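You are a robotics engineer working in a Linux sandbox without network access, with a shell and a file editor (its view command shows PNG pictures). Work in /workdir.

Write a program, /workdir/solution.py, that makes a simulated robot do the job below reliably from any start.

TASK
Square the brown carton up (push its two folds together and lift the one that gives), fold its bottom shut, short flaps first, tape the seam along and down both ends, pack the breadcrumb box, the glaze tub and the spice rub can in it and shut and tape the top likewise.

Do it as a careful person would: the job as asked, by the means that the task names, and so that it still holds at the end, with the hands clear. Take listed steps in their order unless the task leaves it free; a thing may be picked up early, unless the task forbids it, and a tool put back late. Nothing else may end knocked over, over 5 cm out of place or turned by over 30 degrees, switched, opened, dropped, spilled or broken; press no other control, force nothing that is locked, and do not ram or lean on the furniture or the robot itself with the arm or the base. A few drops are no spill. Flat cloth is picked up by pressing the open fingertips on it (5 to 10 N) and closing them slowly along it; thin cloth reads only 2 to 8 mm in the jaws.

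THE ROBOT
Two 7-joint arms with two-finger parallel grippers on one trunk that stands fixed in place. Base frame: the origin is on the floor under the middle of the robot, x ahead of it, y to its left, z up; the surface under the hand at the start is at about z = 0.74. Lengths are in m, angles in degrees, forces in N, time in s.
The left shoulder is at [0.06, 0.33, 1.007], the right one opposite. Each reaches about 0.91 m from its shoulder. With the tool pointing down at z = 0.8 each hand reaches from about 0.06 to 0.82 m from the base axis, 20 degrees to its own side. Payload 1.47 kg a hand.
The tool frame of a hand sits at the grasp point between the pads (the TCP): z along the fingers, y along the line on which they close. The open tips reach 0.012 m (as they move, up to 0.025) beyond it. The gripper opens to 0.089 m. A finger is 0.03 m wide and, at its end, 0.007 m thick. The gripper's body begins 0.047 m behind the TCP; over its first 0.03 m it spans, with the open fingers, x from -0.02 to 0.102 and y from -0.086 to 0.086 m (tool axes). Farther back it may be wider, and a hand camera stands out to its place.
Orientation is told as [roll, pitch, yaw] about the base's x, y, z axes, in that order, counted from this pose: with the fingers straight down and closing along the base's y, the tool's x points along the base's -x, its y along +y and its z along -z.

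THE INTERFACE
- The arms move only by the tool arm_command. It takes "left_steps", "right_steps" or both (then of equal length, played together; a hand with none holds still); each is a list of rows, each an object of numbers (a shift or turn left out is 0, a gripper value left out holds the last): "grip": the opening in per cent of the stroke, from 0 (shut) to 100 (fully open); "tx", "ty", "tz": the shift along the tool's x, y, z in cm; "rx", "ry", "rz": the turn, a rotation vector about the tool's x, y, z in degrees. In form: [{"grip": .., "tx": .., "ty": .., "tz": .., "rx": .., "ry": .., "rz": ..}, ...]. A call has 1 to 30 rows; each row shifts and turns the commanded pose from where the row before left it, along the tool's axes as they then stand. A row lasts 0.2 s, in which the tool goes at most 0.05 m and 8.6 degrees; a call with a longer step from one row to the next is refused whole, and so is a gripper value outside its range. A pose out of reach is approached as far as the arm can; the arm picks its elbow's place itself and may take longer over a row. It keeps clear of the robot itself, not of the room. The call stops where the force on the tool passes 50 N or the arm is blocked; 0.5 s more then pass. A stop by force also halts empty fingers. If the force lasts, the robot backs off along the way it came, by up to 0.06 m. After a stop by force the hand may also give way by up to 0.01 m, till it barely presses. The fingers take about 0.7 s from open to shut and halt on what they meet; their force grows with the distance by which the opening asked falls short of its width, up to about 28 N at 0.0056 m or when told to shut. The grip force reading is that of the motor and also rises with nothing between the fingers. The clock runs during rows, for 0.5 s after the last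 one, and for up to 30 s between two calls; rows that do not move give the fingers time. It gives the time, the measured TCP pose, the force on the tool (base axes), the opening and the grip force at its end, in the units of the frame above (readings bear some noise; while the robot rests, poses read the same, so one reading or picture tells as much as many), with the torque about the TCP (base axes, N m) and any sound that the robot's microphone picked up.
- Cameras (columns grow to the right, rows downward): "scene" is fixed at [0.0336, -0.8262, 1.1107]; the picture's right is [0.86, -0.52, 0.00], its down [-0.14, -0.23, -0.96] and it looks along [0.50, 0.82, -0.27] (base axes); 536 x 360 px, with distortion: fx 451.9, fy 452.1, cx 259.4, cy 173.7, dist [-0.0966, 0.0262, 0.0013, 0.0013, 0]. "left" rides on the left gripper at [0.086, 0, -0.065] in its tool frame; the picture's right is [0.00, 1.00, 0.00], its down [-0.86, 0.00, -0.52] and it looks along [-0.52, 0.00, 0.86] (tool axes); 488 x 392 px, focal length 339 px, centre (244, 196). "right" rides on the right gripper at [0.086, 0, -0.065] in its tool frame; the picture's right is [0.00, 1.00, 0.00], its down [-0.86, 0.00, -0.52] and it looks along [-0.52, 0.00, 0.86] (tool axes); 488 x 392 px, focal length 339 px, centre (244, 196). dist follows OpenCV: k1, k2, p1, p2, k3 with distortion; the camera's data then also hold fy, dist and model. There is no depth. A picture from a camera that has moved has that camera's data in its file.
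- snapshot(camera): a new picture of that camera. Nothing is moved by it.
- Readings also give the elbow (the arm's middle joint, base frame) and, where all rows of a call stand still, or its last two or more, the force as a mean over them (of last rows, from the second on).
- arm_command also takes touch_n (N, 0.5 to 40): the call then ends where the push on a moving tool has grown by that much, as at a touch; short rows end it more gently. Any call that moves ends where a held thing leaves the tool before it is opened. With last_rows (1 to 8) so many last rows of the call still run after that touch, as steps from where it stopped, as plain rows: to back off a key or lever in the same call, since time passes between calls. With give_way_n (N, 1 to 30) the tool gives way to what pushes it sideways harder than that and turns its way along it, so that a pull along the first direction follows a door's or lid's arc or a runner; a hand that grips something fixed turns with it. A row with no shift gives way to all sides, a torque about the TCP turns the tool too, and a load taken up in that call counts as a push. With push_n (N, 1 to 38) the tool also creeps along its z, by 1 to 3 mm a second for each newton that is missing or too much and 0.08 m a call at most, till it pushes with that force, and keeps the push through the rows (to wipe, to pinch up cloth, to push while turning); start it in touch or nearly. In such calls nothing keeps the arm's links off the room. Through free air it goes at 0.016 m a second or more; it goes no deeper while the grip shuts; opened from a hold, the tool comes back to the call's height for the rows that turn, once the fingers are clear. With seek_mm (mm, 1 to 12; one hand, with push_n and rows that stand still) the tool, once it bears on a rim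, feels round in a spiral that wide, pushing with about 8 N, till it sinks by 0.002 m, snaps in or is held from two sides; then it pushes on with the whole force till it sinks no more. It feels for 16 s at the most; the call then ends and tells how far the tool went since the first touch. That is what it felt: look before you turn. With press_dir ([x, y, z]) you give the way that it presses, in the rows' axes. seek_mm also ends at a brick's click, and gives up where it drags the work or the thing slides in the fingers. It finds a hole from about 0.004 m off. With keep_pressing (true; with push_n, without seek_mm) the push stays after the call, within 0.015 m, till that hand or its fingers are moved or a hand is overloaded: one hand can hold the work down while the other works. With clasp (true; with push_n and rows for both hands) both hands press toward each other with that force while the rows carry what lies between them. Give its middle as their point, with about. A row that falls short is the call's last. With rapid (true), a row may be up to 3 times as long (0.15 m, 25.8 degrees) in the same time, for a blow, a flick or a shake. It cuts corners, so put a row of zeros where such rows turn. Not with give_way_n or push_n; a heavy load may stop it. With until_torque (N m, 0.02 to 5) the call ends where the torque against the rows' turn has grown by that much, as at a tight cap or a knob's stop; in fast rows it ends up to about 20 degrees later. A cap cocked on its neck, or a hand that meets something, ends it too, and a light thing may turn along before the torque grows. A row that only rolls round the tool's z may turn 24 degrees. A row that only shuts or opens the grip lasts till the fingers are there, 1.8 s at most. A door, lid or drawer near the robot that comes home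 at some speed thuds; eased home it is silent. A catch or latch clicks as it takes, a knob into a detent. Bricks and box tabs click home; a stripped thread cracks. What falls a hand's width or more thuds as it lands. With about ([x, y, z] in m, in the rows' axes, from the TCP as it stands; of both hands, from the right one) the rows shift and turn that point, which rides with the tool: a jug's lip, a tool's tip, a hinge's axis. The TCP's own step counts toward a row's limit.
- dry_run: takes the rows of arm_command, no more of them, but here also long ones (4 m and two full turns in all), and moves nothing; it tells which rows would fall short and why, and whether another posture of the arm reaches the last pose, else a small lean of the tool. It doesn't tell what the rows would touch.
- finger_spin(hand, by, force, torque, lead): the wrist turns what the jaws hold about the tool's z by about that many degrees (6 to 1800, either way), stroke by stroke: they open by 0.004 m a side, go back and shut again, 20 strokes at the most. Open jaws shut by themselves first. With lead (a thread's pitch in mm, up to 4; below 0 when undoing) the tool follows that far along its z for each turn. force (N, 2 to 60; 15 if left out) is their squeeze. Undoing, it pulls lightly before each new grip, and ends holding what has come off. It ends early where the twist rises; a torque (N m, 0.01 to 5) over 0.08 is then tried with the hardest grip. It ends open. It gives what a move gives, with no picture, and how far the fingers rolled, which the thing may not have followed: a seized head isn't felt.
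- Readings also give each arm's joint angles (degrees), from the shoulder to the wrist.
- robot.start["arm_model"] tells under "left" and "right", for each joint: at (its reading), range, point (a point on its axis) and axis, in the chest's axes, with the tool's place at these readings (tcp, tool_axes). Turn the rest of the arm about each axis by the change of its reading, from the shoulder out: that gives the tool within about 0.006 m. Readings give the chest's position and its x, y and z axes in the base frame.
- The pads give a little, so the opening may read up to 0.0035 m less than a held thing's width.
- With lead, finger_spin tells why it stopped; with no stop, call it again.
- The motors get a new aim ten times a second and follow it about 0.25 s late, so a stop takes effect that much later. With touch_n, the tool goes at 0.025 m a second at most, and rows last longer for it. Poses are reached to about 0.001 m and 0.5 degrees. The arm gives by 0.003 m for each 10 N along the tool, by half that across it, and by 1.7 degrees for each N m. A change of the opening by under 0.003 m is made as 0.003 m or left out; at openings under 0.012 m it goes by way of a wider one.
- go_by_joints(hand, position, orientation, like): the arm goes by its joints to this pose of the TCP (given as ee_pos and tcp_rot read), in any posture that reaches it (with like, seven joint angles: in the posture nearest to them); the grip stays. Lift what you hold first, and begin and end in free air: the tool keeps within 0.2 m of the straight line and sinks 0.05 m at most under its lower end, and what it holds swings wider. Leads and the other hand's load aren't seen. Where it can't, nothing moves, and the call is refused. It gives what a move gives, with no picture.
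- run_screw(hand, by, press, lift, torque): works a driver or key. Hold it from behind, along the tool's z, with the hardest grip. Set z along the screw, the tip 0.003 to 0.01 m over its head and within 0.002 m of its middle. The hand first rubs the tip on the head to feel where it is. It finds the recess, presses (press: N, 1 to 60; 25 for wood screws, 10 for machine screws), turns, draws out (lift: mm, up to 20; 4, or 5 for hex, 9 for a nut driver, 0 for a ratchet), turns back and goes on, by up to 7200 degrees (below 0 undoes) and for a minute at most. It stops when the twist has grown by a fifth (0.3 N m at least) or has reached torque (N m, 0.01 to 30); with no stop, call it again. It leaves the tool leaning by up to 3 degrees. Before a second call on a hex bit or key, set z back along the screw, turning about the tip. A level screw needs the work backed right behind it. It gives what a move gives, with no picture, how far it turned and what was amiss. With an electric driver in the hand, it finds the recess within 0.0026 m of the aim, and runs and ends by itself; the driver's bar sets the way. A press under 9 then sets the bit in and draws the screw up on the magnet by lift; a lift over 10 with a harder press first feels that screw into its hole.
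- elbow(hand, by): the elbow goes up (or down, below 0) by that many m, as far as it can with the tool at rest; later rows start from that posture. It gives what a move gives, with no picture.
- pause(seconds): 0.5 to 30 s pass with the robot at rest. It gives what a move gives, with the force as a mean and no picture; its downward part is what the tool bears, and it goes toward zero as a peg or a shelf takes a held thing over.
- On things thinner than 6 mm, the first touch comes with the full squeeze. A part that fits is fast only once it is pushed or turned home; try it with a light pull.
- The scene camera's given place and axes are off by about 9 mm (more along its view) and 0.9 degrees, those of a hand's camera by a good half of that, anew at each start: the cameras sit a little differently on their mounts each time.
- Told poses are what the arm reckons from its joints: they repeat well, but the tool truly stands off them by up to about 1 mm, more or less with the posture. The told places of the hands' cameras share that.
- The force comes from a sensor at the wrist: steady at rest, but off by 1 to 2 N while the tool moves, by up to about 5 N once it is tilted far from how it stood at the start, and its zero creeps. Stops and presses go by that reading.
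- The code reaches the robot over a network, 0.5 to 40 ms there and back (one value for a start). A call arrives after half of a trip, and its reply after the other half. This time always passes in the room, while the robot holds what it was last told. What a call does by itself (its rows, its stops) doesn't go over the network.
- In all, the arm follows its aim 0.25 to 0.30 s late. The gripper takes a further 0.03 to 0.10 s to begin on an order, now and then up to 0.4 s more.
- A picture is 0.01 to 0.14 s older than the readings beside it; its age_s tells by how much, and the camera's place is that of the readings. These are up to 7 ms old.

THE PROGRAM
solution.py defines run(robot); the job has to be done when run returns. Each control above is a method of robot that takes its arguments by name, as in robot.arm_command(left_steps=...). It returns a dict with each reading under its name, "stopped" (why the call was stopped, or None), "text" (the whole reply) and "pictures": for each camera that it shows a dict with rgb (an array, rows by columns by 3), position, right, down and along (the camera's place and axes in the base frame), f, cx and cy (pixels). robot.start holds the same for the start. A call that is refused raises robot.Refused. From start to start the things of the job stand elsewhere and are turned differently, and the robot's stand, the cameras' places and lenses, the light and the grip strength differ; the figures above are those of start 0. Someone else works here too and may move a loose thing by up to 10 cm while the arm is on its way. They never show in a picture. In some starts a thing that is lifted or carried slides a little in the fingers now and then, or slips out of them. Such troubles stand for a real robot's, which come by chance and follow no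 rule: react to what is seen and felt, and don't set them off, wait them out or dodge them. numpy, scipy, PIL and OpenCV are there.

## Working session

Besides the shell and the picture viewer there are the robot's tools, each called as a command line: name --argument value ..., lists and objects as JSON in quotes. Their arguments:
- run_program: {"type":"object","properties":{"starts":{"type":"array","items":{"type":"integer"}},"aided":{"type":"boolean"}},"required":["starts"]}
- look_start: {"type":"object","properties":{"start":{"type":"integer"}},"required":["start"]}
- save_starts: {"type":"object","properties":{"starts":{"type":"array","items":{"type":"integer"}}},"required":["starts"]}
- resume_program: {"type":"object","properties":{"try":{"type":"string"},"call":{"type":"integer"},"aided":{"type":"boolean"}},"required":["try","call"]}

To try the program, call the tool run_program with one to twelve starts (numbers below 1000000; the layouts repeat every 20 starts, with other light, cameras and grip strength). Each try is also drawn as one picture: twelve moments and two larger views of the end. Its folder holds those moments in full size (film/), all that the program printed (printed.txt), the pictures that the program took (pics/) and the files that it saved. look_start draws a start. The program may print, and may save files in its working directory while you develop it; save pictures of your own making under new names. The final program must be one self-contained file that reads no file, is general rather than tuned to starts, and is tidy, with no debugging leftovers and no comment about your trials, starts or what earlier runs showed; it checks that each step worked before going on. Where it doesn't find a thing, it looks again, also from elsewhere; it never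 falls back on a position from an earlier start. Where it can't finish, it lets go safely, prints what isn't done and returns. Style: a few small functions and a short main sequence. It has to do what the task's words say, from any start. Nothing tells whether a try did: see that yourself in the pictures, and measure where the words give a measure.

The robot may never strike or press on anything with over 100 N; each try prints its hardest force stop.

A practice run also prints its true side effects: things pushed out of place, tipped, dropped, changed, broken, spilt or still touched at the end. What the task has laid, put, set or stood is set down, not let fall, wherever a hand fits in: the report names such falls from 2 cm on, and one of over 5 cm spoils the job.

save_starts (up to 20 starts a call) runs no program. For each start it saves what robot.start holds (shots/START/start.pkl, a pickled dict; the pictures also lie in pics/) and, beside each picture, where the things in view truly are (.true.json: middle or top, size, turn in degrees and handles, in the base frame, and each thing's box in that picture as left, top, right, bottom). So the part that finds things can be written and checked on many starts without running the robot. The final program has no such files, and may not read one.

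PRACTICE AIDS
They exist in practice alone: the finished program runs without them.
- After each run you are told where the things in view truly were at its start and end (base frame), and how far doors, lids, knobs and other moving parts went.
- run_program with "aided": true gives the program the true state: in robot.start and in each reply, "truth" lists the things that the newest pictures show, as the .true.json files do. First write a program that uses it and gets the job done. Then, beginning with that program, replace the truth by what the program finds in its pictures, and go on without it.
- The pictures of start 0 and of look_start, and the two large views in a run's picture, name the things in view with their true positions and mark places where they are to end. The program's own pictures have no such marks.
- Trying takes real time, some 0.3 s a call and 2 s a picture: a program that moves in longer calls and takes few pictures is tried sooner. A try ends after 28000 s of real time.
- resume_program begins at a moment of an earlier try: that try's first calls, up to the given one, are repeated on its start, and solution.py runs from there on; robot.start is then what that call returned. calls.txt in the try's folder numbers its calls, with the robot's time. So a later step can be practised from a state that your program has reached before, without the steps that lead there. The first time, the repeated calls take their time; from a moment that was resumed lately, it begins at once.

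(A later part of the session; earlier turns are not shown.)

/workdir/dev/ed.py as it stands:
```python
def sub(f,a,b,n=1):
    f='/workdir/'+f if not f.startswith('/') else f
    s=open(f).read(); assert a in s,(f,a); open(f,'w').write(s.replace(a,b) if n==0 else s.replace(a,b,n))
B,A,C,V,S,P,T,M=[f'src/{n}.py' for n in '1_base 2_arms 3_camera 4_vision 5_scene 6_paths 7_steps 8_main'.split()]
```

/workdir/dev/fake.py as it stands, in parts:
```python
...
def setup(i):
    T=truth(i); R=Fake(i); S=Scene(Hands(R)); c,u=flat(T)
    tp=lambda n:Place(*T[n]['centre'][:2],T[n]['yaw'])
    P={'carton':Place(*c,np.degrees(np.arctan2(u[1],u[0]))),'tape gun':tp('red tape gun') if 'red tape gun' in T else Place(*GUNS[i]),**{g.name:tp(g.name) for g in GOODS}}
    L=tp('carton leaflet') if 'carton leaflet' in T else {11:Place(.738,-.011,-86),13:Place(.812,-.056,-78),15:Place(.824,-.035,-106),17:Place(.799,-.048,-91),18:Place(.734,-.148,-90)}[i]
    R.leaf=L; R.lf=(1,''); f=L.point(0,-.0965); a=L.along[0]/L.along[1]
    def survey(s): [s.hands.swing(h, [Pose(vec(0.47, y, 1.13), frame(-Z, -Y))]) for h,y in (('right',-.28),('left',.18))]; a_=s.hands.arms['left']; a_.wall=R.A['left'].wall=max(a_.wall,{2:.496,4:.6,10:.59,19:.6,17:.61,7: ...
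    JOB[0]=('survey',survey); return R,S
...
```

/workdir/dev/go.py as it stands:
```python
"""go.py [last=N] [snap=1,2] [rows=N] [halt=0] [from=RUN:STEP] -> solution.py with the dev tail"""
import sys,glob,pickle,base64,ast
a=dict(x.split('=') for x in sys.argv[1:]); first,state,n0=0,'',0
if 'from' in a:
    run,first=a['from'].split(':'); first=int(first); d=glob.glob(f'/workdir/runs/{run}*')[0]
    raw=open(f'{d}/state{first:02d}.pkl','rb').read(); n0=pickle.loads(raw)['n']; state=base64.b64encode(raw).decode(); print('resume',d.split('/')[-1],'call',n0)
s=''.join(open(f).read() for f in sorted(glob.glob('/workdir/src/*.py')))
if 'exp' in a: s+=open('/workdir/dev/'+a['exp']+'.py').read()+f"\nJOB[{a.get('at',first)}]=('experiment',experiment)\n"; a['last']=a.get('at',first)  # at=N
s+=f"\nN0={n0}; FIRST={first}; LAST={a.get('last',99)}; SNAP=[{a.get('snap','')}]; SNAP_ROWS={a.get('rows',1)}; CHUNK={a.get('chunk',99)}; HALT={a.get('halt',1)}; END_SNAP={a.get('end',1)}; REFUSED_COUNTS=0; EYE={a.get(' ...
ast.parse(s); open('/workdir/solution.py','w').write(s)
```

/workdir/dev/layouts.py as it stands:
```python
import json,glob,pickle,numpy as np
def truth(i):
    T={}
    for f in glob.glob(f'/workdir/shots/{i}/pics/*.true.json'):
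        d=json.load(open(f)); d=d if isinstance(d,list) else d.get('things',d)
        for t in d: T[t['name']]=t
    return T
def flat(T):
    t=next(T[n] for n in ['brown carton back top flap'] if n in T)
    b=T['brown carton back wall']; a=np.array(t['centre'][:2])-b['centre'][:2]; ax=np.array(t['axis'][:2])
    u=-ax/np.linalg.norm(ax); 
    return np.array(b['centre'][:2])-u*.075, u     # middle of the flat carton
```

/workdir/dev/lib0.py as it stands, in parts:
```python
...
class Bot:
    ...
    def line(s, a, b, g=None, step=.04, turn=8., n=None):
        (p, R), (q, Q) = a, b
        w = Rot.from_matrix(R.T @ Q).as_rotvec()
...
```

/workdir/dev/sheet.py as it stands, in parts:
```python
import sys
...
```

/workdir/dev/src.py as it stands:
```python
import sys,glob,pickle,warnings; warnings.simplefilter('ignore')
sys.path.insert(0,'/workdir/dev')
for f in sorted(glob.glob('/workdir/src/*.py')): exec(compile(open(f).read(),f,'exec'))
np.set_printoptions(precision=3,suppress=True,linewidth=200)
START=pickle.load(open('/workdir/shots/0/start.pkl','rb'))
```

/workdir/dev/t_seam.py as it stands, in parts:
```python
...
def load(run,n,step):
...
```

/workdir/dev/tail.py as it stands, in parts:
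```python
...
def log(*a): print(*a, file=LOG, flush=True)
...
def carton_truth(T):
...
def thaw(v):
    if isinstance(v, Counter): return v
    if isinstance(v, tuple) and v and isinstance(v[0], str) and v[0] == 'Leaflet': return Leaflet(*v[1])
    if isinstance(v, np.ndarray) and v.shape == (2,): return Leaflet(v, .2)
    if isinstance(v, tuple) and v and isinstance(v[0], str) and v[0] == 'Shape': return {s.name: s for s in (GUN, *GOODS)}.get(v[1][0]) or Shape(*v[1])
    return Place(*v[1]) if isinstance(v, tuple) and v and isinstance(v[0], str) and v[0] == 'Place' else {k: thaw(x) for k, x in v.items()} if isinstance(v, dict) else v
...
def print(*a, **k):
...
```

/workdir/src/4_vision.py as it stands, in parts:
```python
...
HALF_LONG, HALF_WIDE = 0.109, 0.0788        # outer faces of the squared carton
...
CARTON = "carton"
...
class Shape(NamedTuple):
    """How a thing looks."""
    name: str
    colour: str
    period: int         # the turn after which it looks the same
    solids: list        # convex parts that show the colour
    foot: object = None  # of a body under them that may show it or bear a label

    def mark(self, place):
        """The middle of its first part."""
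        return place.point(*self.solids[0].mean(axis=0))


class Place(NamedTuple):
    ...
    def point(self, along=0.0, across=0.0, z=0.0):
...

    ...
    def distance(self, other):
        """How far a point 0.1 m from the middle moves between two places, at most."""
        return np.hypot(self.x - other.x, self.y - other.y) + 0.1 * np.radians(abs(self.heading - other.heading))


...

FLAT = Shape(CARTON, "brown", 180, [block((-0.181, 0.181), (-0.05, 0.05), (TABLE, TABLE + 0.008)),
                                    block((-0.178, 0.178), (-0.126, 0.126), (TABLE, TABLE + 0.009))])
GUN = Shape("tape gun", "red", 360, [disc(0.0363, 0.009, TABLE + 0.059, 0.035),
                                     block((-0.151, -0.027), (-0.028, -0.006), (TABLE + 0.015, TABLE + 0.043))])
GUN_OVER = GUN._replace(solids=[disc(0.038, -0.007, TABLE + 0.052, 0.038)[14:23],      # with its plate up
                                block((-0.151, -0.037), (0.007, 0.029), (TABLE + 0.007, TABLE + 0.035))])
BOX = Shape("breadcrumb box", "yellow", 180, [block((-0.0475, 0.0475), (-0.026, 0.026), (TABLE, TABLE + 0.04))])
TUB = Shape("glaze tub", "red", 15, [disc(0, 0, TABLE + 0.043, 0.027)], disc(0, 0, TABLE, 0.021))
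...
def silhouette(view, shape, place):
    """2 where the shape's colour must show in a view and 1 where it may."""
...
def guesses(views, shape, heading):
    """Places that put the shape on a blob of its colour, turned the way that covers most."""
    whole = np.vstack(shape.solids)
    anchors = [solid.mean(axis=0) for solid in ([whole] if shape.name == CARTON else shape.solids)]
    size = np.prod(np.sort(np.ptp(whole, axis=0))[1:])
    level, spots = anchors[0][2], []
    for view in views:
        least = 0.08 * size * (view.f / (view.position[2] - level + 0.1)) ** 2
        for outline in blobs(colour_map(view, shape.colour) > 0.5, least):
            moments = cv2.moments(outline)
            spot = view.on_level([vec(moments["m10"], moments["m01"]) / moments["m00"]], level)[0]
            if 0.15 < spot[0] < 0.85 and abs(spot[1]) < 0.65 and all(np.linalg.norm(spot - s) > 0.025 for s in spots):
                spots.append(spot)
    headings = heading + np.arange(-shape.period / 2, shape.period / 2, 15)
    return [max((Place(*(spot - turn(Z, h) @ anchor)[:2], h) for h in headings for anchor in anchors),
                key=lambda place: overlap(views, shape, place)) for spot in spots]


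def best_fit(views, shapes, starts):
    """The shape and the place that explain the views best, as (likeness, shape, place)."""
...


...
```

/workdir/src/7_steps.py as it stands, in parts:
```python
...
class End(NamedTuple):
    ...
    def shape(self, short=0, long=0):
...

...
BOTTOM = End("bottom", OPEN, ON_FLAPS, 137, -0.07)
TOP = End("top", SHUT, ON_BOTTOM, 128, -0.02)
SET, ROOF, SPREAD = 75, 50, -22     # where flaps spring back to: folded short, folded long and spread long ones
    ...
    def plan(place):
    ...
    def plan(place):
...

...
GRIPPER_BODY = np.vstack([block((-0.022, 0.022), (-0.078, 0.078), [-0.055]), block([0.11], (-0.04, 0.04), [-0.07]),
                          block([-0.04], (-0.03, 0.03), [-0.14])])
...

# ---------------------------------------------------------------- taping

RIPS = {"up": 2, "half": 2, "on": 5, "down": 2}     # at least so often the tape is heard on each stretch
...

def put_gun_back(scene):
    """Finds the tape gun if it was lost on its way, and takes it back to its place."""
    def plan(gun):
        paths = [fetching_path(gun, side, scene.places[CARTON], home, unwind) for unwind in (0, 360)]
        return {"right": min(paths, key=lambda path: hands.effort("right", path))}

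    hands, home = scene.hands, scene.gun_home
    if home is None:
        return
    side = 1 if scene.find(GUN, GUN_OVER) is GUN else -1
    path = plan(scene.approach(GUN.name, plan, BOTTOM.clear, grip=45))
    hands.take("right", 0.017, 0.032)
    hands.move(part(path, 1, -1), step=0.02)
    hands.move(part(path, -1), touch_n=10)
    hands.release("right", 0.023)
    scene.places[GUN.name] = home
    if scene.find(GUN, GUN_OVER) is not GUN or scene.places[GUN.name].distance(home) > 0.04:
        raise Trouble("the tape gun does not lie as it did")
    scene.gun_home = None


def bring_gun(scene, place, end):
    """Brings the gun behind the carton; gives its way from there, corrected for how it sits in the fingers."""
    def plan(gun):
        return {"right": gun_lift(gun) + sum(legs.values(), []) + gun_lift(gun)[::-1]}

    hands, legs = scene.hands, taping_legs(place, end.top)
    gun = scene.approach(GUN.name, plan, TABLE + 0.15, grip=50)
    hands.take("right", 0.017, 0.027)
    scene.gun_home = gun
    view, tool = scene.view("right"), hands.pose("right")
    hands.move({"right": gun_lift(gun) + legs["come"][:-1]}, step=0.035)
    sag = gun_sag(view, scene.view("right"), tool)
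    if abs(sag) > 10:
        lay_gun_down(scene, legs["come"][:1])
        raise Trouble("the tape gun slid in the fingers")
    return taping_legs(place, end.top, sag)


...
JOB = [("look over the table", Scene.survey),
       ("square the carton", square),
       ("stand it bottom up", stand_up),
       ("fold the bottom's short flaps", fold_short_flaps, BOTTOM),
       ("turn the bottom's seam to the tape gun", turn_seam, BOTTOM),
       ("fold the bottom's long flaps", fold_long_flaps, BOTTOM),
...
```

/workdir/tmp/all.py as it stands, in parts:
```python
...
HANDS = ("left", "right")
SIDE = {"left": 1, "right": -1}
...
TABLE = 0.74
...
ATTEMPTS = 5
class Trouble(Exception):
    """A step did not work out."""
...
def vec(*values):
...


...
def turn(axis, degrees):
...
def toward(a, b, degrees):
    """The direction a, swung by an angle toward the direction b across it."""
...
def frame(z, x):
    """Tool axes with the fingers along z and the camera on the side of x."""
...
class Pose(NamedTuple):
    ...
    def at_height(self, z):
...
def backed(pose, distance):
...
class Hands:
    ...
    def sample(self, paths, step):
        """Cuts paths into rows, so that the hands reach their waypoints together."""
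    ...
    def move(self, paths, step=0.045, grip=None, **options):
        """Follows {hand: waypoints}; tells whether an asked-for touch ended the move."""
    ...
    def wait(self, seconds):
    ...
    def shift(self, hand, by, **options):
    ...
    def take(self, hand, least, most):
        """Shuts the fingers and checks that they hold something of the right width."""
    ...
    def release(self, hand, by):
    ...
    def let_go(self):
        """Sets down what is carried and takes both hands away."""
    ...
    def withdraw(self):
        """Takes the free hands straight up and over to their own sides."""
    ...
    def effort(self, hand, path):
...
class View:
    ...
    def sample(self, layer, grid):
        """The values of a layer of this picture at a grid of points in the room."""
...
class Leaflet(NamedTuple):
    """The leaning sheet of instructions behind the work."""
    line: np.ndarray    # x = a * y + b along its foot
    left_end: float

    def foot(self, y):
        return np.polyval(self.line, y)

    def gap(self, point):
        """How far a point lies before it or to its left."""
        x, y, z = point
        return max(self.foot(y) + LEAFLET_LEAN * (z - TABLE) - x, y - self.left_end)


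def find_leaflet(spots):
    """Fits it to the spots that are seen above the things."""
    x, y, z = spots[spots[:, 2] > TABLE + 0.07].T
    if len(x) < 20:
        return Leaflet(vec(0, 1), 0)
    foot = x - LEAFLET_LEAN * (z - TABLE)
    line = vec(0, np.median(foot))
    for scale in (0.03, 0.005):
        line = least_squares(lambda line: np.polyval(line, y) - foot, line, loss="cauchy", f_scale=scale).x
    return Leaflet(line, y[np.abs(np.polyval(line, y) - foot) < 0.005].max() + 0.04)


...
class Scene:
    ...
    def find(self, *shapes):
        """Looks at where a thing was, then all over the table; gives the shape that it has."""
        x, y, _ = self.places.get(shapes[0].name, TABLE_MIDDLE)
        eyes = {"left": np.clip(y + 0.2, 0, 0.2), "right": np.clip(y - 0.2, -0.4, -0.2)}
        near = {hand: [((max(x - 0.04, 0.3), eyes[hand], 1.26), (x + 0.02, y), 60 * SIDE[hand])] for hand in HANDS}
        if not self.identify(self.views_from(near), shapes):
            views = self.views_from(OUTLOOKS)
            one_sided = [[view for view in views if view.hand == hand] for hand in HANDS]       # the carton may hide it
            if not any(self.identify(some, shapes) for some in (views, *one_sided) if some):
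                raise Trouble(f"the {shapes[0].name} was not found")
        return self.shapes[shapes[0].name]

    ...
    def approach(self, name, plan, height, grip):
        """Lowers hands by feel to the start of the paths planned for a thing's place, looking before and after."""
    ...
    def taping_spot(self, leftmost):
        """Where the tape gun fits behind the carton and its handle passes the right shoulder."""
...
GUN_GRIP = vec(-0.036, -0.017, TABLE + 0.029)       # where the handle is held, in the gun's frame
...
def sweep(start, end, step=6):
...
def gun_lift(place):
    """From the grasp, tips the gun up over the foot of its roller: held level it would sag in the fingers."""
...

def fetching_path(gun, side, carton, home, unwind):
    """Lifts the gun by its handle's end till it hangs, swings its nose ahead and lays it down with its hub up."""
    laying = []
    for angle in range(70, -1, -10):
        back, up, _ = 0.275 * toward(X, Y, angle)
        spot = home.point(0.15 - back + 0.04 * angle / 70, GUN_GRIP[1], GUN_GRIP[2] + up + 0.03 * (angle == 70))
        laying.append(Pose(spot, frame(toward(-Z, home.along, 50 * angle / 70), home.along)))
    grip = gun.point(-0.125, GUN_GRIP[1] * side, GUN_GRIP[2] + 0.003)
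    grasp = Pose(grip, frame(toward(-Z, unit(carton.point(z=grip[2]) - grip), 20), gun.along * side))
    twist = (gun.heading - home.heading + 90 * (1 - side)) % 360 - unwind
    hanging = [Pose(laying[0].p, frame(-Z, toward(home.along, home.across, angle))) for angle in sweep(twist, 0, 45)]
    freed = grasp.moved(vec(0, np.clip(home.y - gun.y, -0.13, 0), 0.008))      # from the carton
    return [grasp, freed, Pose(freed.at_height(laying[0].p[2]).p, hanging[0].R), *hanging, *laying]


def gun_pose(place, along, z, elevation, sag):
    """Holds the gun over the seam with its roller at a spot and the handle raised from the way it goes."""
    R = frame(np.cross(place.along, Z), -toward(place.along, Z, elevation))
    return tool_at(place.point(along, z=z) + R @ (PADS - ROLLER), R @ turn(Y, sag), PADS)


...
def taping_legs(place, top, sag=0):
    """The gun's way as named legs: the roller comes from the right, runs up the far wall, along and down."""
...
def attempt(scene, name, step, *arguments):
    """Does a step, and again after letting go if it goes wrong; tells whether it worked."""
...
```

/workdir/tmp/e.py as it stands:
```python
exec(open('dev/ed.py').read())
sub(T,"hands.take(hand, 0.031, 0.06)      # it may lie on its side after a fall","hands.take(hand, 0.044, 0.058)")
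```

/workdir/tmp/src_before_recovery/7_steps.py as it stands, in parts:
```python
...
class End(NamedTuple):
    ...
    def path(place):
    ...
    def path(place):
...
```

resume_program --try "071_start70" --call 204 --aided true

```text
start 70: the program ran to its end; ended at 359 s after 27 calls; force stops 0; side effects: kit carton front bottom is still touched; picture: runs/072_start70/film.png
truly, at the start (base frame, m): breadcrumb box middle [0.265, 0.249, 0.76], turned -168.0 degrees; brown carton inside top [0.349, -0.008, 0.818], turned -94.0 degrees; glaze tub middle [0.411, 0.372, 0.761], turned 154.0 degrees; spice rub can middle [0.547, 0.333, 0.758], turned -40.0 degrees; brown carton left top flap middle [0.481, 0.014, 0.748], turned to 0.0 degrees (shut 90.0, open 0.0); brown carton front top flap middle [0.483, -0.017, 0.742], turned to 0.0 degrees (shut 90.0, open 0.0); brown carton left wall middle [0.396, 0.019, 0.748], turned to 2.0 degrees (shut 90.0, open 0.0); carton leaflet middle [0.684, -0.048, 0.873], turned -90.0 degrees; brown carton left bottom flap middle [0.311, 0.025, 0.748], turned to 0.0 degrees (shut 90.0, open 0.0); brown carton back top flap middle [0.473, -0.166, 0.751], turned to 0.0 degrees (shut 90.0, open 0.0); brown carton front bottom flap middle [0.305, -0.005, 0.742], turned to 0.0 degrees (shut 90.0, open 0.0); brown carton back wall middle [0.384, -0.16, 0.751], turned to 178.0 degrees (shut 90.0, open 0.0); brown carton back bottom flap middle [0.295, -0.154, 0.751], turned to 0.0 degrees (shut 90.0, open 0.0); red tape gun middle [0.409, -0.384, 0.769], turned 10.0 degrees
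truly, at the end (base frame, m): brown carton middle [0.356, -0.002, 0.866], turned -157.0 degrees; breadcrumb box middle [0.265, 0.249, 0.76], turned -168.0 degrees; brown carton inside top [0.386, -0.073, 0.911], turned -157.0 degrees; glaze tub middle [0.411, 0.372, 0.761], turned 154.0 degrees; spice rub can middle [0.547, 0.333, 0.758], turned -40.0 degrees; brown carton front bottom flap middle [0.371, -0.037, 0.917], turned to 90.3 degrees (shut 90.0, open 0.0); red tape gun middle [0.388, -0.331, 0.769], turned -6.0 degrees; brown carton left bottom flap middle [0.446, -0.045, 0.913], turned to 90.0 degrees (shut 90.0, open 0.0); brown carton back bottom flap middle [0.396, -0.111, 0.917], turned to 90.0 degrees (shut 90.0, open 0.0); brown carton right bottom flap middle [0.321, -0.103, 0.913], turned to 90.0 degrees (shut 90.0, open 0.0); brown carton left wall middle [0.482, -0.032, 0.866], turned to 87.7 degrees (shut 90.0, open 0.0); brown carton right wall middle [0.285, -0.117, 0.866], turned to 87.7 degrees (shut 90.0, open 0.0); brown carton back wall middle [0.411, -0.146, 0.866], turned to 92.3 degrees (shut 90.0, open 0.0); brown carton front top flap middle [0.355, -0.002, 0.778], turned to -0.6 degrees (shut 90.0, open 0.0); brown carton left top flap middle [0.482, -0.032, 0.782], turned to 0.0 degrees (shut 90.0, open 0.0); brown carton right top flap middle [0.285, -0.116, 0.782], turned to -0.0 degrees (shut 90.0, open 0.0)
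truly, parts that move: brown carton left top flap turns from 90 (shut) to 0 (open) degrees: 0 at the start, 0 to 0 on the way, 0 at the end; brown carton front top flap turns from 90 (shut) to 0 (open) degrees: 0 at the start, -1.5 to 0.9 on the way, -0.6 at the end; brown carton left wall turns from 90 (shut) to 0 (open) degrees: 2 at the start, 2 to 135.1 on the way, 87.7 at the end; brown carton left bottom flap turns from 90 (shut) to 0 (open) degrees: 0 at the start, 0 to 125.2 on the way, 90 at the end; brown carton back top flap turns from 90 (shut) to 0 (open) degrees: 0 at the start, 0 to 3.9 on the way, 1.5 at the end; brown carton front bottom flap turns from 90 (shut) to 0 (open) degrees: 0 at the start, 0 to 90.3 on the way, 90.3 at the end; brown carton back wall turns from 90 (shut) to 0 (open) degrees: 178 at the start, 45 to 178 on the way, 92.3 at the end; brown carton back bottom flap turns from 90 (shut) to 0 (open) degrees: 0 at the start, -2 to 90.3 on the way, 90 at the end
```

```bash
cd /workdir; grep -v "snap" runs/072_start70/log.txt | sed 's/|L [^|]*|/|/' | cut -c1-190; cd runs/072_start70/pics; ls | grep png | tr '\n' ' '; cd /workdir; python3 dev/sheet.py tmp/a.png 4 0.6 $(ls runs/072_start70/pics/*right.png | head -8) $(ls runs/072_start70/pics/*scene.png | sed -n '1p;3p;4p;5p')
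```

```text
==== 6 experiment (after call 141)
144 347.7 experiment right=1 touch_n=12 |R [0.377 -0.405 0.867] F[-1.2 0.3 -4. ] w21.8
   GUN [0.409, -0.38, 0.86] 21.0 50 T [-0.18, 0.11, -0.06]
147 348.9 experiment right=2 touch_n=12 |R [0.378 -0.406 0.853] F[-1.5 0.4 -3.6] w21.8
   GUN [0.411, -0.38, 0.848] 17.0 40 T [-0.22, 0.05, -0.06]
150 350.3 experiment right=2 touch_n=12 |R [0.378 -0.405 0.837] F[-0.8 0.3 -3.7] w21.8
   GUN [0.411, -0.381, 0.832] 15.0 30 T [-0.2, 0.11, -0.03]
153 352.1 experiment right=2 touch_n=12 |R [0.378 -0.405 0.816] F[-0.9 0.2 0.2] w0.0 STOP stopped in row 2 (right hand): the held thing left the tool; the commanded pose is now the measured 
154 352.9 experiment left=1 |R [0.378 -0.405 0.816] F[-1.1 0.1 0.3] w0.0
155 353.7 experiment right=1 touch_n=12 |R [0.377 -0.406 0.816] F[-0.8 0.2 0.2] w0.0
   GUN [0.388, -0.331, 0.769] -6.0 0 T [-0.04, -0.09, -0.03]
158 355.2 experiment right=2 touch_n=12 |R [0.378 -0.405 0.793] F[-0.6 0.7 0.3] w0.0
   GUN [0.388, -0.331, 0.769] -6.0 0 T [-0.12, -0.08, 0.0]
161 356.9 experiment right=2 touch_n=12 |R [0.378 -0.405 0.769] F[-0.6 0.5 0.2] w0.0
   GUN [0.388, -0.331, 0.769] -6.0 0 T [-0.09, -0.08, 0.0]
164 358.1 experiment right=1 touch_n=12 |R [0.378 -0.405 0.765] F[-0.8 0.5 1.2] w0.0 STOP stopped in row 1 (right hand): the force on the tool changed by as much as was asked; the commanded 
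165 358.9 experiment left=1 |R [0.378 -0.405 0.765] F[-0.4 0.8 0.8] w0.0
   GUN [0.388, -0.331, 0.769] -6.0 0 T [-0.11, -0.05, 0.0]
241_right.png 242_scene.png 244_right.png 245_scene.png 247_right.png 248_scene.png 250_right.png 251_scene.png 255_right.png 256_scene.png 258_right.png 259_scene.png 261_right.png 262_scene.png 265_right.png 266_scene.png 267_scene.png 
```

View /workdir/tmp/a.png

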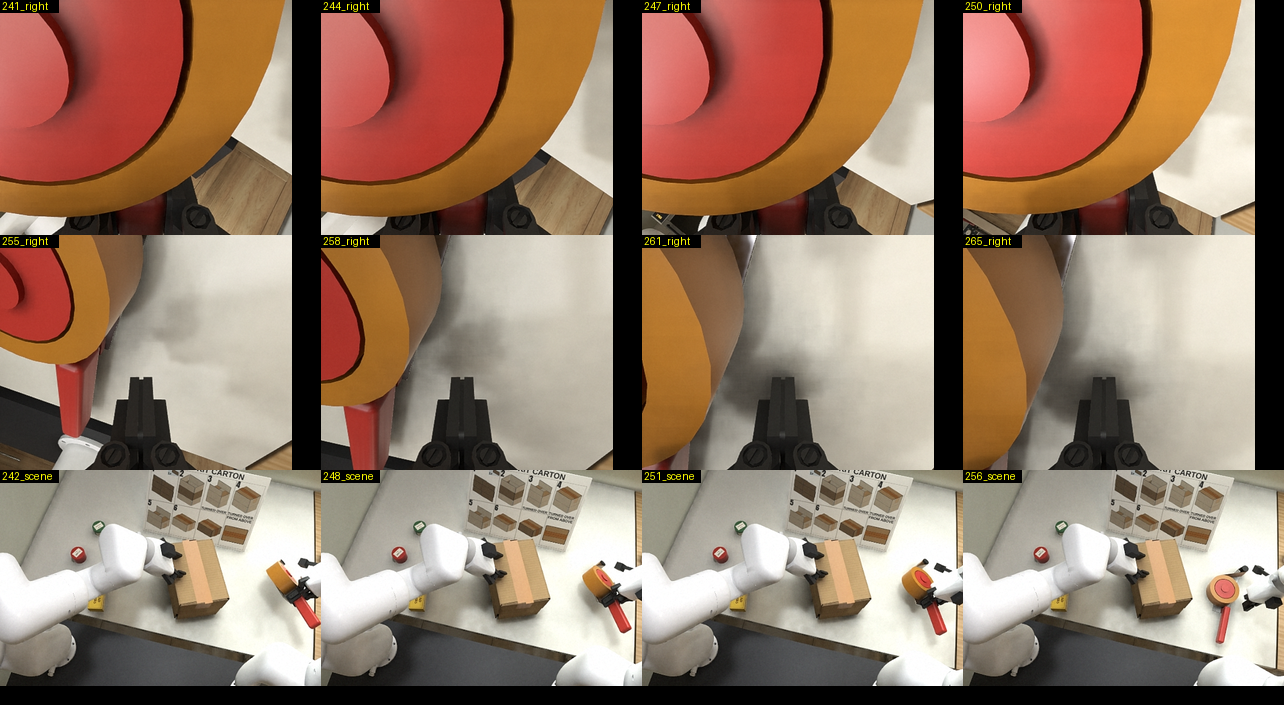

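```bash
cd /workdir
cp -r src tmp/src_071; cat dev/t_seam.py | head -20; python3 - <<'E'
exec(open('dev/ed.py').read())
sub(V,'''FLAT = Shape(CARTON''','''def gun_on_edge(side, rise):
    """The tape gun standing on its roll, which marks its place, with its plate to the left (side 1) or right."""
    R = turn(Y, -rise) @ turn(X, 90 * side)
    hub, handle = ((solid - vec(0.0363, 0.009, TABLE + 0.03)) @ R.T + Z * (TABLE + 0.057) for solid in GUN.solids)
    return GUN._replace(solids=[handle], foot=hub)


FLAT = Shape(CARTON''')
sub(V,'''BOX = Shape(''','''GUN_STANCES = (GUN, GUN_OVER, gun_on_edge(-1, 22), gun_on_edge(1, 7))
BOX = Shape(''')
sub(V,'''    foot: object = None  # of a body under them that may show it or bear a label''','''    foot: object = None  # of a body that ends in them and may show it''')
sub(V,"if 0.15 < spot[0] < 0.85 and","if 0.1 < spot[0] < 0.95 and")
E
cat > dev/t_gun.py <<'E'
"""t_gun.py run:fit:step ... -> best fit of every stance"""
import sys; sys.path.insert(0,'/workdir/dev')
from t_seam import *
ims=[]
for a in sys.argv[1:]:
    run,n,step=a.split(':'); r=load(run,int(n),int(step)); views=r[0]; T=[x for x in r if isinstance(x,dict) and ('red tape gun' in x)]
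    g=T[0]['red tape gun'] if T else {}; o=f"{a} {len(views)}v {g.get('centre')} {g.get('yaw')} {g.get('tilt')}"; F=[]
    for s in GUN_STANCES:
        f=best_fit(views,[s],guesses(views,s,0)); F.append(f); o+=f" | {f[0]:.2f}"+(f" {f[2].x:.3f} {f[2].y:.3f} {f[2].heading:.0f}" if f[0]>.7 else '')
    print(o); f=max(F,key=lambda f:f[0])
    for v in views[-2:]:
        im=v.rgb.copy()
        if f[1]:
            for k,c in((1,(0,255,0)),(2,(0,255,255))): cv2.drawContours(im,cv2.findContours((silhouette(v,f[1],f[2])>=k).astype(np.uint8),cv2.RETR_LIST,cv2.CHAIN_APPROX_NONE)[0],-1,c,1)
        ims.append(im)
cv2.imwrite('/workdir/tmp/a.png',np.hstack(ims[:2])[...,::-1])
E
```

```text
import sys,pickle,glob; exec(open('/workdir/dev/src.py').read())
def load(run,n,step):
    d=sorted(glob.glob(f"/workdir/runs/{run}*"))[0]; D=pickle.load(open(f'{d}/fit{n:02d}.pkl','rb')); st=pickle.load(open(f'{d}/state{step:02d}.pkl','rb'))
    return [View(h,p,st['scene']['mounts'][h]) for h,p in D[:-2]],D[-2],Place(*D[-1])
def tru(T):
    a,b=(np.array(T[n]['centre']) for n in ('brown carton','brown carton back wall')); return np.r_[(a+b)[:2]/2,T['brown carton']['yaw']]
if __name__=='__main__':
  for run,n in (('053',2),('052',2)):
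    vs,T,p0=load(run,n,6); v=vs[0]; print(run,'true',tru(T),'prior',np.array(p0))
    for sh in (-3,0,1.5,3,4.5):
        s=carton_shape(SHUT,OPEN,ON_FLAPS,shear=sh); p=refine(vs,s,refine(vs,s,p0)); print(sh,np.round(p,4),round(overlap(vs,s,p)))
    al=np.arange(-0.1,0.1,0.002); ac=np.arange(-0.09,0.09,0.0005)
    im=v.sample(v.rgb,[[p0.point(a,c,BOTTOM.top) for c in ac] for a in al]); cv2.imwrite(f'/workdir/tmp/seam{run}.png',cv2.resize(im[...,::-1],None,fx=1.5,fy=4))
```

```bash
cd /workdir; python3 dev/t_gun.py 071_start57:161:18 071_start57:163:18 071_start57:166:18 071_start57:158:18 071_start71:92:18 071_start70:54:7 071_start70:64:7 070:18:6 070:20:6 070:22:6
```

```text
071_start57:161:18 2v [0.783, -0.319, 0.789] 157.0 90 | 0.46 | 0.54 | 0.88 0.754 -0.301 156 | 0.70 0.959 -0.428 -45
071_start57:163:18 6v None None None | 0.73 0.859 -0.375 88 | 0.36 | 0.81 0.771 -0.297 150 | 0.70
071_start57:166:18 3v None None None | 0.69 | 0.33 | 0.86 0.760 -0.303 155 | 0.82 0.800 -0.295 144
071_start57:158:18 1v [0.626, -0.379, 0.769] 6.0 0 | 0.97 0.696 -0.357 -180 | 0.34 | 0.50 | 0.61
071_start71:92:18 2v [0.599, -0.122, 0.769] -95.0 0 | 0.97 0.600 -0.122 -95 | 0.41 | 0.57 | 0.62
071_start70:54:7 2v [0.397, -0.351, 0.769] -15.0 0 | 0.97 0.398 -0.350 -14 | 0.38 | 0.65 | 0.56
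071_start70:64:7 2v [0.167, -0.221, 0.769] -76.0 0 | 0.96 0.171 -0.221 -76 | 0.33 | 0.62 | 0.53
070:18:6 3v [0.52, -0.196, 0.767] 29.0 176 | 0.74 0.439 0.161 -106 | 0.96 0.519 -0.194 29 | 0.89 0.432 0.035 -91 | 0.83 0.434 0.066 -93
070:20:6 1v [0.52, -0.196, 0.767] 29.0 176 | 0.94 0.357 -0.284 -151 | 0.94 0.521 -0.195 29 | 0.77 0.531 -0.168 28 | 0.82 0.332 -0.276 -152
070:22:6 2v [0.465, -0.479, 0.769] 12.0 0 | 0.97 0.465 -0.476 13 | 0.44 | 0.66 | 0.57
```

View /workdir/tmp/a.png

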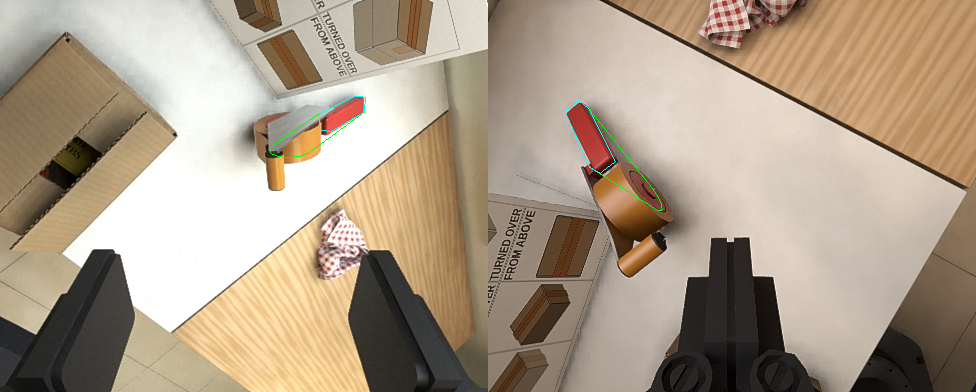

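```bash
cd /workdir; python3 - <<'E'
exec(open('dev/ed.py').read())
s=open(P).read(); a=s.index('def fetching_path'); b=s.index('def gun_pose')
s=s[:a]+'''def shifting_path(stance, stops, pitch, lean):
    """Carries a fallen gun just above the table; one on edge is held by its roll and set down tipped on its plate."""
    def pose(place, lean, lift):
        R = frame(toward(toward(-Z, place.along, pitch), place.across, lean), place.along * np.sign(pitch))
        return Pose(place.point(*hold) + Z * lift, R)

    if stance.foot is None:
        hold, tip = (-0.06, stance.solids[1][:, 1].mean(), TABLE + 0.032), 0
    else:
        hold, tip = (0, 0, TABLE + 0.092), 40 * np.sign(stance.foot[0, 1])
    return [pose(stops[0], lean, 0), *(pose(place, lean, 0.025) for place in stops[:2]),
            *(pose(place, 0, 0.025) for place in stops[2:]), pose(stops[-1], tip, 0.025), pose(stops[-1], tip, -0.015)]


def overturning_path(gun):
    """Lifts a gun that lies with its plate up by the handle's end till it hangs, and lays it down the other way."""
    ahead, grip = -gun.along, gun.point(-0.125, -GUN_GRIP[1], TABLE + 0.032)
    path = [Pose(grip, frame(-Z, ahead))]
    for angle in range(70, -1, -10):
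        back, up, _ = 0.275 * toward(X, Y, angle)
        spot = grip + ahead * (0.065 - back + 0.04 * angle / 70) + Z * (up + 0.03 * (angle == 70) - 0.003)
        path.append(Pose(spot, frame(toward(-Z, ahead, 50 * angle / 70), ahead)))
    return [path[0], path[0].at_height(path[1].p[2]), *path[1:]]


'''+s[b:]
open(P,'w').write(s)
s=open(T).read(); a=s.index('def put_gun_back'); b=s.index('def bring_gun')
s=s[:a]+s[b:]
s=s.replace('''# ---------------------------------------------------------------- taping
''','''# ---------------------------------------------------------------- fetching a fallen tape gun

def crowding(scene, pose):
    """How far the hand reaches into the carton or the leaflet at a pose."""
    carton, body = scene.places[CARTON], pose.p + GRIPPER_BODY @ pose.R.T
    top = np.vstack(scene.shapes[CARTON].solids)[:, 2].max()
    local = np.abs((body - carton.point()) @ np.column_stack([carton.along, carton.across, Z]))
    gaps = [*(local - (HALF_LONG, HALF_WIDE, top)).max(axis=1), *map(scene.leaflet.gap, body)]
    return max(0, 0.005 - min(gaps))


def shifting_plan(scene, free, goal):
    """Plans the way along the leaflet to a free spot and on to a goal, with the grasp that suits it best."""
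    def path(gun, pitch, lean, unwind):
        beside = Place(gun.x + scene.leaflet.line[0] * (free.y - gun.y), free.y, gun.heading)
        turned = gun.heading + (goal.heading - gun.heading) % 360 - unwind
        turning = [free._replace(heading=heading) for heading in sweep(gun.heading, turned, 60)]
        return shifting_path(scene.shapes[GUN.name], [gun, beside, *turning, goal], pitch, lean)

    least, best = np.inf, None
    for choice in itertools.product((1, -1, 25, -25, 45), (0, 20, -20), (0, 360)):
        poses = path(scene.places[GUN.name], *choice)
        cost = 600 * crowding(scene, poses[0]) + abs(choice[1]) / 5 + len(poses) / 2
        if cost + 1 < least:
            least, best = min((least, best), (cost + scene.hands.effort("right", poses), choice), key=lambda c: c[0])
    if best is None:
        raise Trouble("the tape gun lies out of reach")
    return lambda gun: path(gun, *best)


def move_gun(scene, plan, goal):
    hands, on_edge = scene.hands, scene.shapes[GUN.name].foot is not None
    path = plan(scene.approach(GUN.name, lambda gun: {"right": plan(gun)}, BOTTOM.clear, grip=100 if on_edge else 45))
    hands.take("right", 0.017, 0.075 if on_edge else 0.032)
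    hands.move({"right": path[1:-1]}, step=0.02)
    hands.move({"right": path[-1:]}, touch_n=10)
    hands.release("right", 0.025)
    hands.move({"right": [backed(hands.aim["right"], 0.06)]}, step=0.015)
    scene.places[GUN.name] = goal


def put_gun_back(scene):
    """Finds the tape gun if it was lost on its way, turns its hub up at a free spot and takes it to its place."""
    home = scene.gun_home
    if home is None:
        return
    free = Place(scene.places[CARTON].x, -0.41, home.heading)
    reverse = free._replace(x=free.x - 0.03, heading=180)
    for _ in range(ATTEMPTS):
        stance, gun = scene.find(*GUN_STANCES), scene.places[GUN.name]
        if stance is GUN and gun.distance(home) < 0.03:
            scene.gun_home = None
            return
        if stance is GUN_OVER and gun.distance(reverse) < 0.05:
            move_gun(scene, overturning_path, free)
        else:
            goal = home if stance is GUN else reverse if stance is GUN_OVER else free
            move_gun(scene, shifting_plan(scene, free, goal), goal)
    raise Trouble("the tape gun does not lie as it did")


# ---------------------------------------------------------------- taping
''')
open(T,'w').write(s)
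sub(V,'''+ 0.1 * np.radians(abs(self.heading - other.heading))''','''+ 0.1 * np.linalg.norm(self.along - other.along)''')
sub(S,'''    left_end: float
''','''    ends: tuple         # the y of its right and left end
''')
sub(S,'''before it or to its left."""''','''before it or beside it."""''')
sub(S,'''- x, y - self.left_end)''','''- x, self.ends[0] - y, y - self.ends[1])''')
sub(S,'''return Leaflet(vec(0, 1), 0)''','''return Leaflet(vec(0, 1), (0, 0))''')
sub(S,'''    return Leaflet(line, y[np.abs(np.polyval(line, y) - foot) < 0.005].max() + 0.04)''','''    printed = y[np.abs(np.polyval(line, y) - foot) < 0.005]
    return Leaflet(line, (printed.min() - 0.03, printed.max() + 0.04))''')
sub(S,'''[((max(x - 0.04, 0.3), eyes[hand], 1.26), (x + 0.02, y), 60 * SIDE[hand])] for hand in HANDS}''','''[((np.clip(x - 0.04, 0.3, 0.62), eyes[hand], 1.26), (x + 0.02, y), 60 * SIDE[hand])]
                for hand in HANDS}''')
E
grep -n "distance(" src/*.py | cut -c1-150
sed -i 's/Leaflet(vec(a,f\[0\]-a\*f\[1\]),L.y+.22)/Leaflet(vec(a,f[0]-a*f[1]),(L.y-.22,L.y+.22))/' dev/fake.py
sed -i "s/v\[0\] == 'Leaflet': return Leaflet(\*v\[1\])/v[0] == 'Leaflet': return Leaflet(v[1][0], v[1][1] if isinstance(v[1][1], tuple) else (v[1][1] - .45, v[1][1]))/" dev/tail.py
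cat > dev/t_fetch.py <<'E'
"""planner feasibility for random landing places"""
import sys; sys.argv=sys.argv[:1]; __name__='x'; exec(open('/workdir/dev/fake.py').read())
def one(i):
    rng=np.random.default_rng(i); R,S=setup(i); JOB[0][1](S); out=[]
    home=S.places[GUN.name]; end=(BOTTOM,TOP)[i%2]; c=S.places[CARTON]=S.taping_spot(end.leftmost); S.shapes[CARTON]=end.shape(SET,ROOF); S.hands.withdraw()
    free=Place(c.x,-.41,home.heading); rev=free._replace(x=free.x-.03,heading=180)
    out.append(f'over {S.hands.effort("right",overturning_path(rev)):.0f}')
    while len(out)<9:
        k=rng.integers(4); g=Place(rng.uniform(.2,.78),rng.uniform(-.5,0),rng.uniform(-180,180)); st=GUN_STANCES[k]
        pts=[g.point(u,0,TABLE+.02) for u in ((-.15,-.07,0,.07,.14) if k<2 else (-.18,-.1,0,.06))]
        if any(S.leaflet.gap(p)<.02 or abs((p-c.point())@c.along)<.135 and abs((p-c.point())@c.across)<.105 for p in pts): continue
        S.shapes[GUN.name],S.places[GUN.name]=st,g; t=time.process_time()
        try:
            p=shifting_plan(S,free,(home,rev,free,free)[k])(g); r=f'e{S.hands.effort("right",p):.0f} c{crowding(S,p[0])*1000:.0f}'
        except Trouble: r='FAIL'
        out.append(f'{k}({g.x:.2f},{g.y:.2f},{g.heading:.0f}){r} {time.process_time()-t:.0f}s')
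    return f'{i} '+' | '.join(out)
from multiprocessing import get_context
import __main__; __main__.one=one; one.__module__='__main__'
for r in get_context('fork').Pool(2).imap(one,[0,1,3,7,10,17]): print(r,flush=True)
E
time python3 dev/t_fetch.py
```

```text
src/4_vision.py:44:    def distance(self, other):
src/5_scene.py:123:        if correct and fit > 0.88 and place.distance(known) < 0.012:
src/5_scene.py:132:            confirmed = earlier is not None and earlier.distance(known) < 0.006
src/7_steps.py:166:        if scene.places[CARTON].distance(goal) < 0.035:
src/7_steps.py:384:        if stance is GUN and gun.distance(home) < 0.03:
src/7_steps.py:387:        if stance is GUN_OVER and gun.distance(reverse) < 0.05:
0 over 6 | 3(0.36,-0.48,-174)e0 c0 1s | 2(0.37,-0.29,-170)e1 c0 1s | 2(0.40,-0.30,140)e0 c0 1s | 1(0.43,-0.40,-147)e1 c0 2s | 2(0.49,-0.29,43)e0 c0 1s | 3(0.49,-0.24,103)e1 c0 4s | 2(0.40,-0.28,168)e1 c0 1s | 0(0.53,-0.37,-93)e2 c0 2s
1 over 4 | 1(0.75,-0.43,162)e11 c0 10s | 1(0.52,-0.49,91)e0 c0 3s | 0(0.46,-0.43,-35)e0 c0 1s | 1(0.32,-0.37,90)e2 c0 2s | 1(0.62,-0.23,-80)e0 c12 3s | 3(0.22,-0.24,-15)e3 c0 8s | 3(0.24,-0.18,127)e4 c0 6s | 3(0.67,-0.40,-151)e0 c0 1s
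3 over 3 | 0(0.25,-0.28,-8)e4 c0 7s | 1(0.63,-0.44,-39)e1 c0 2s | 0(0.50,-0.28,31)e0 c0 1s | 0(0.37,-0.34,141)e1 c0 1s | 0(0.68,-0.29,93)e1 c0 1s | 2(0.71,-0.45,126)e1 c0 1s | 2(0.48,-0.43,71)e0 c0 1s | 2(0.30,-0.13,91)e2 c8 6s
7 over 8 | 3(0.36,-0.37,-20)e0 c0 1s | 1(0.52,-0.00,105)e3 c0 5s | 3(0.56,-0.48,-167)e1 c0 1s | 0(0.50,-0.27,150)e3 c0 2s | 2(0.21,-0.40,69)e2 c0 7s | 3(0.41,-0.50,119)e1 c0 1s | 0(0.29,-0.37,137)e2 c0 5s | 2(0.25,-0.23,3)e8 c0 12s
10 over 8 | 3(0.50,-0.43,68)e0 c0 1s | 3(0.74,-0.43,88)e1 c0 1s | 3(0.39,-0.36,38)e0 c0 1s | 2(0.28,-0.38,-42)e1 c0 5s | 0(0.29,-0.27,-22)e2 c0 7s | 3(0.40,-0.24,18)e0 c2 2s | 2(0.39,-0.36,-15)e0 c0 1s | 0(0.50,-0.34,-118)e2 c0 5s
17 over 3 | 2(0.29,-0.22,-47)e3 c0 3s | 3(0.32,-0.31,-26)e2 c0 2s | 2(0.63,-0.49,-89)e0 c0 1s | 2(0.55,-0.46,179)e3 c0 5s | 2(0.22,-0.22,39)e2 c0 10s | 3(0.20,-0.41,-121)e2 c0 13s | 2(0.53,-0.27,151)e1 c0 2s | 0(0.70,-0.33,177)e7 c1 6s
real	1m45.415s
user	2m54.040s
sys	0m0.093s
```

```bash
cd /workdir
cat > dev/x4.py <<'E'

def experiment(scene):
    hands, place, home = scene.hands, scene.places[CARTON], scene.places[GUN.name]
    rng = np.random.default_rng(int(abs(place.x) * 1e6) % 9973)
    legs = taping_legs(place, BOTTOM.top)
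    def truth(tag):
        hands.robot.snapshot(camera="scene"); g = TRUTH.get('red tape gun') or {}
        log('DROP', tag, g.get('centre'), g.get('yaw'), g.get('tilt'), 't=%.0f' % hands.reading['t'], 'home', np.array(home), carton_truth(TRUTH)[:45])
    for n in range(5):
        if hands.reading['t'] > 760: break
        try:
            gun = scene.approach(GUN.name, lambda gun: {"right": gun_lift(gun) + legs["come"]}, TABLE + 0.15, grip=50)
            hands.take("right", 0.017, 0.027)
            scene.gun_home = home
            poses = hands.sample({"right": gun_lift(gun) + legs["come"][:-1]}, 0.035)["right"]
            k = int(rng.uniform(0.35, 1) * len(poses))
            hands.move({"right": poses[:k]}, step=0.04)
            del hands.carrying["right"]
            hands.shift("right", 0, grip=100); hands.wait(1)
        except Trouble as e:
            log('DROP trouble', e)
        truth(f'{n} fell {k}/{len(poses)}')
        hands.let_go()
        ok = attempt(scene, "fetch", put_gun_back)
        truth(f'{n} {"OK" if ok else "FAILED"}')
        if not ok: break
E
python3 dev/go.py exp=x4 at=6 halt=0 shows=0 end=0
```

```text
(no output)
```

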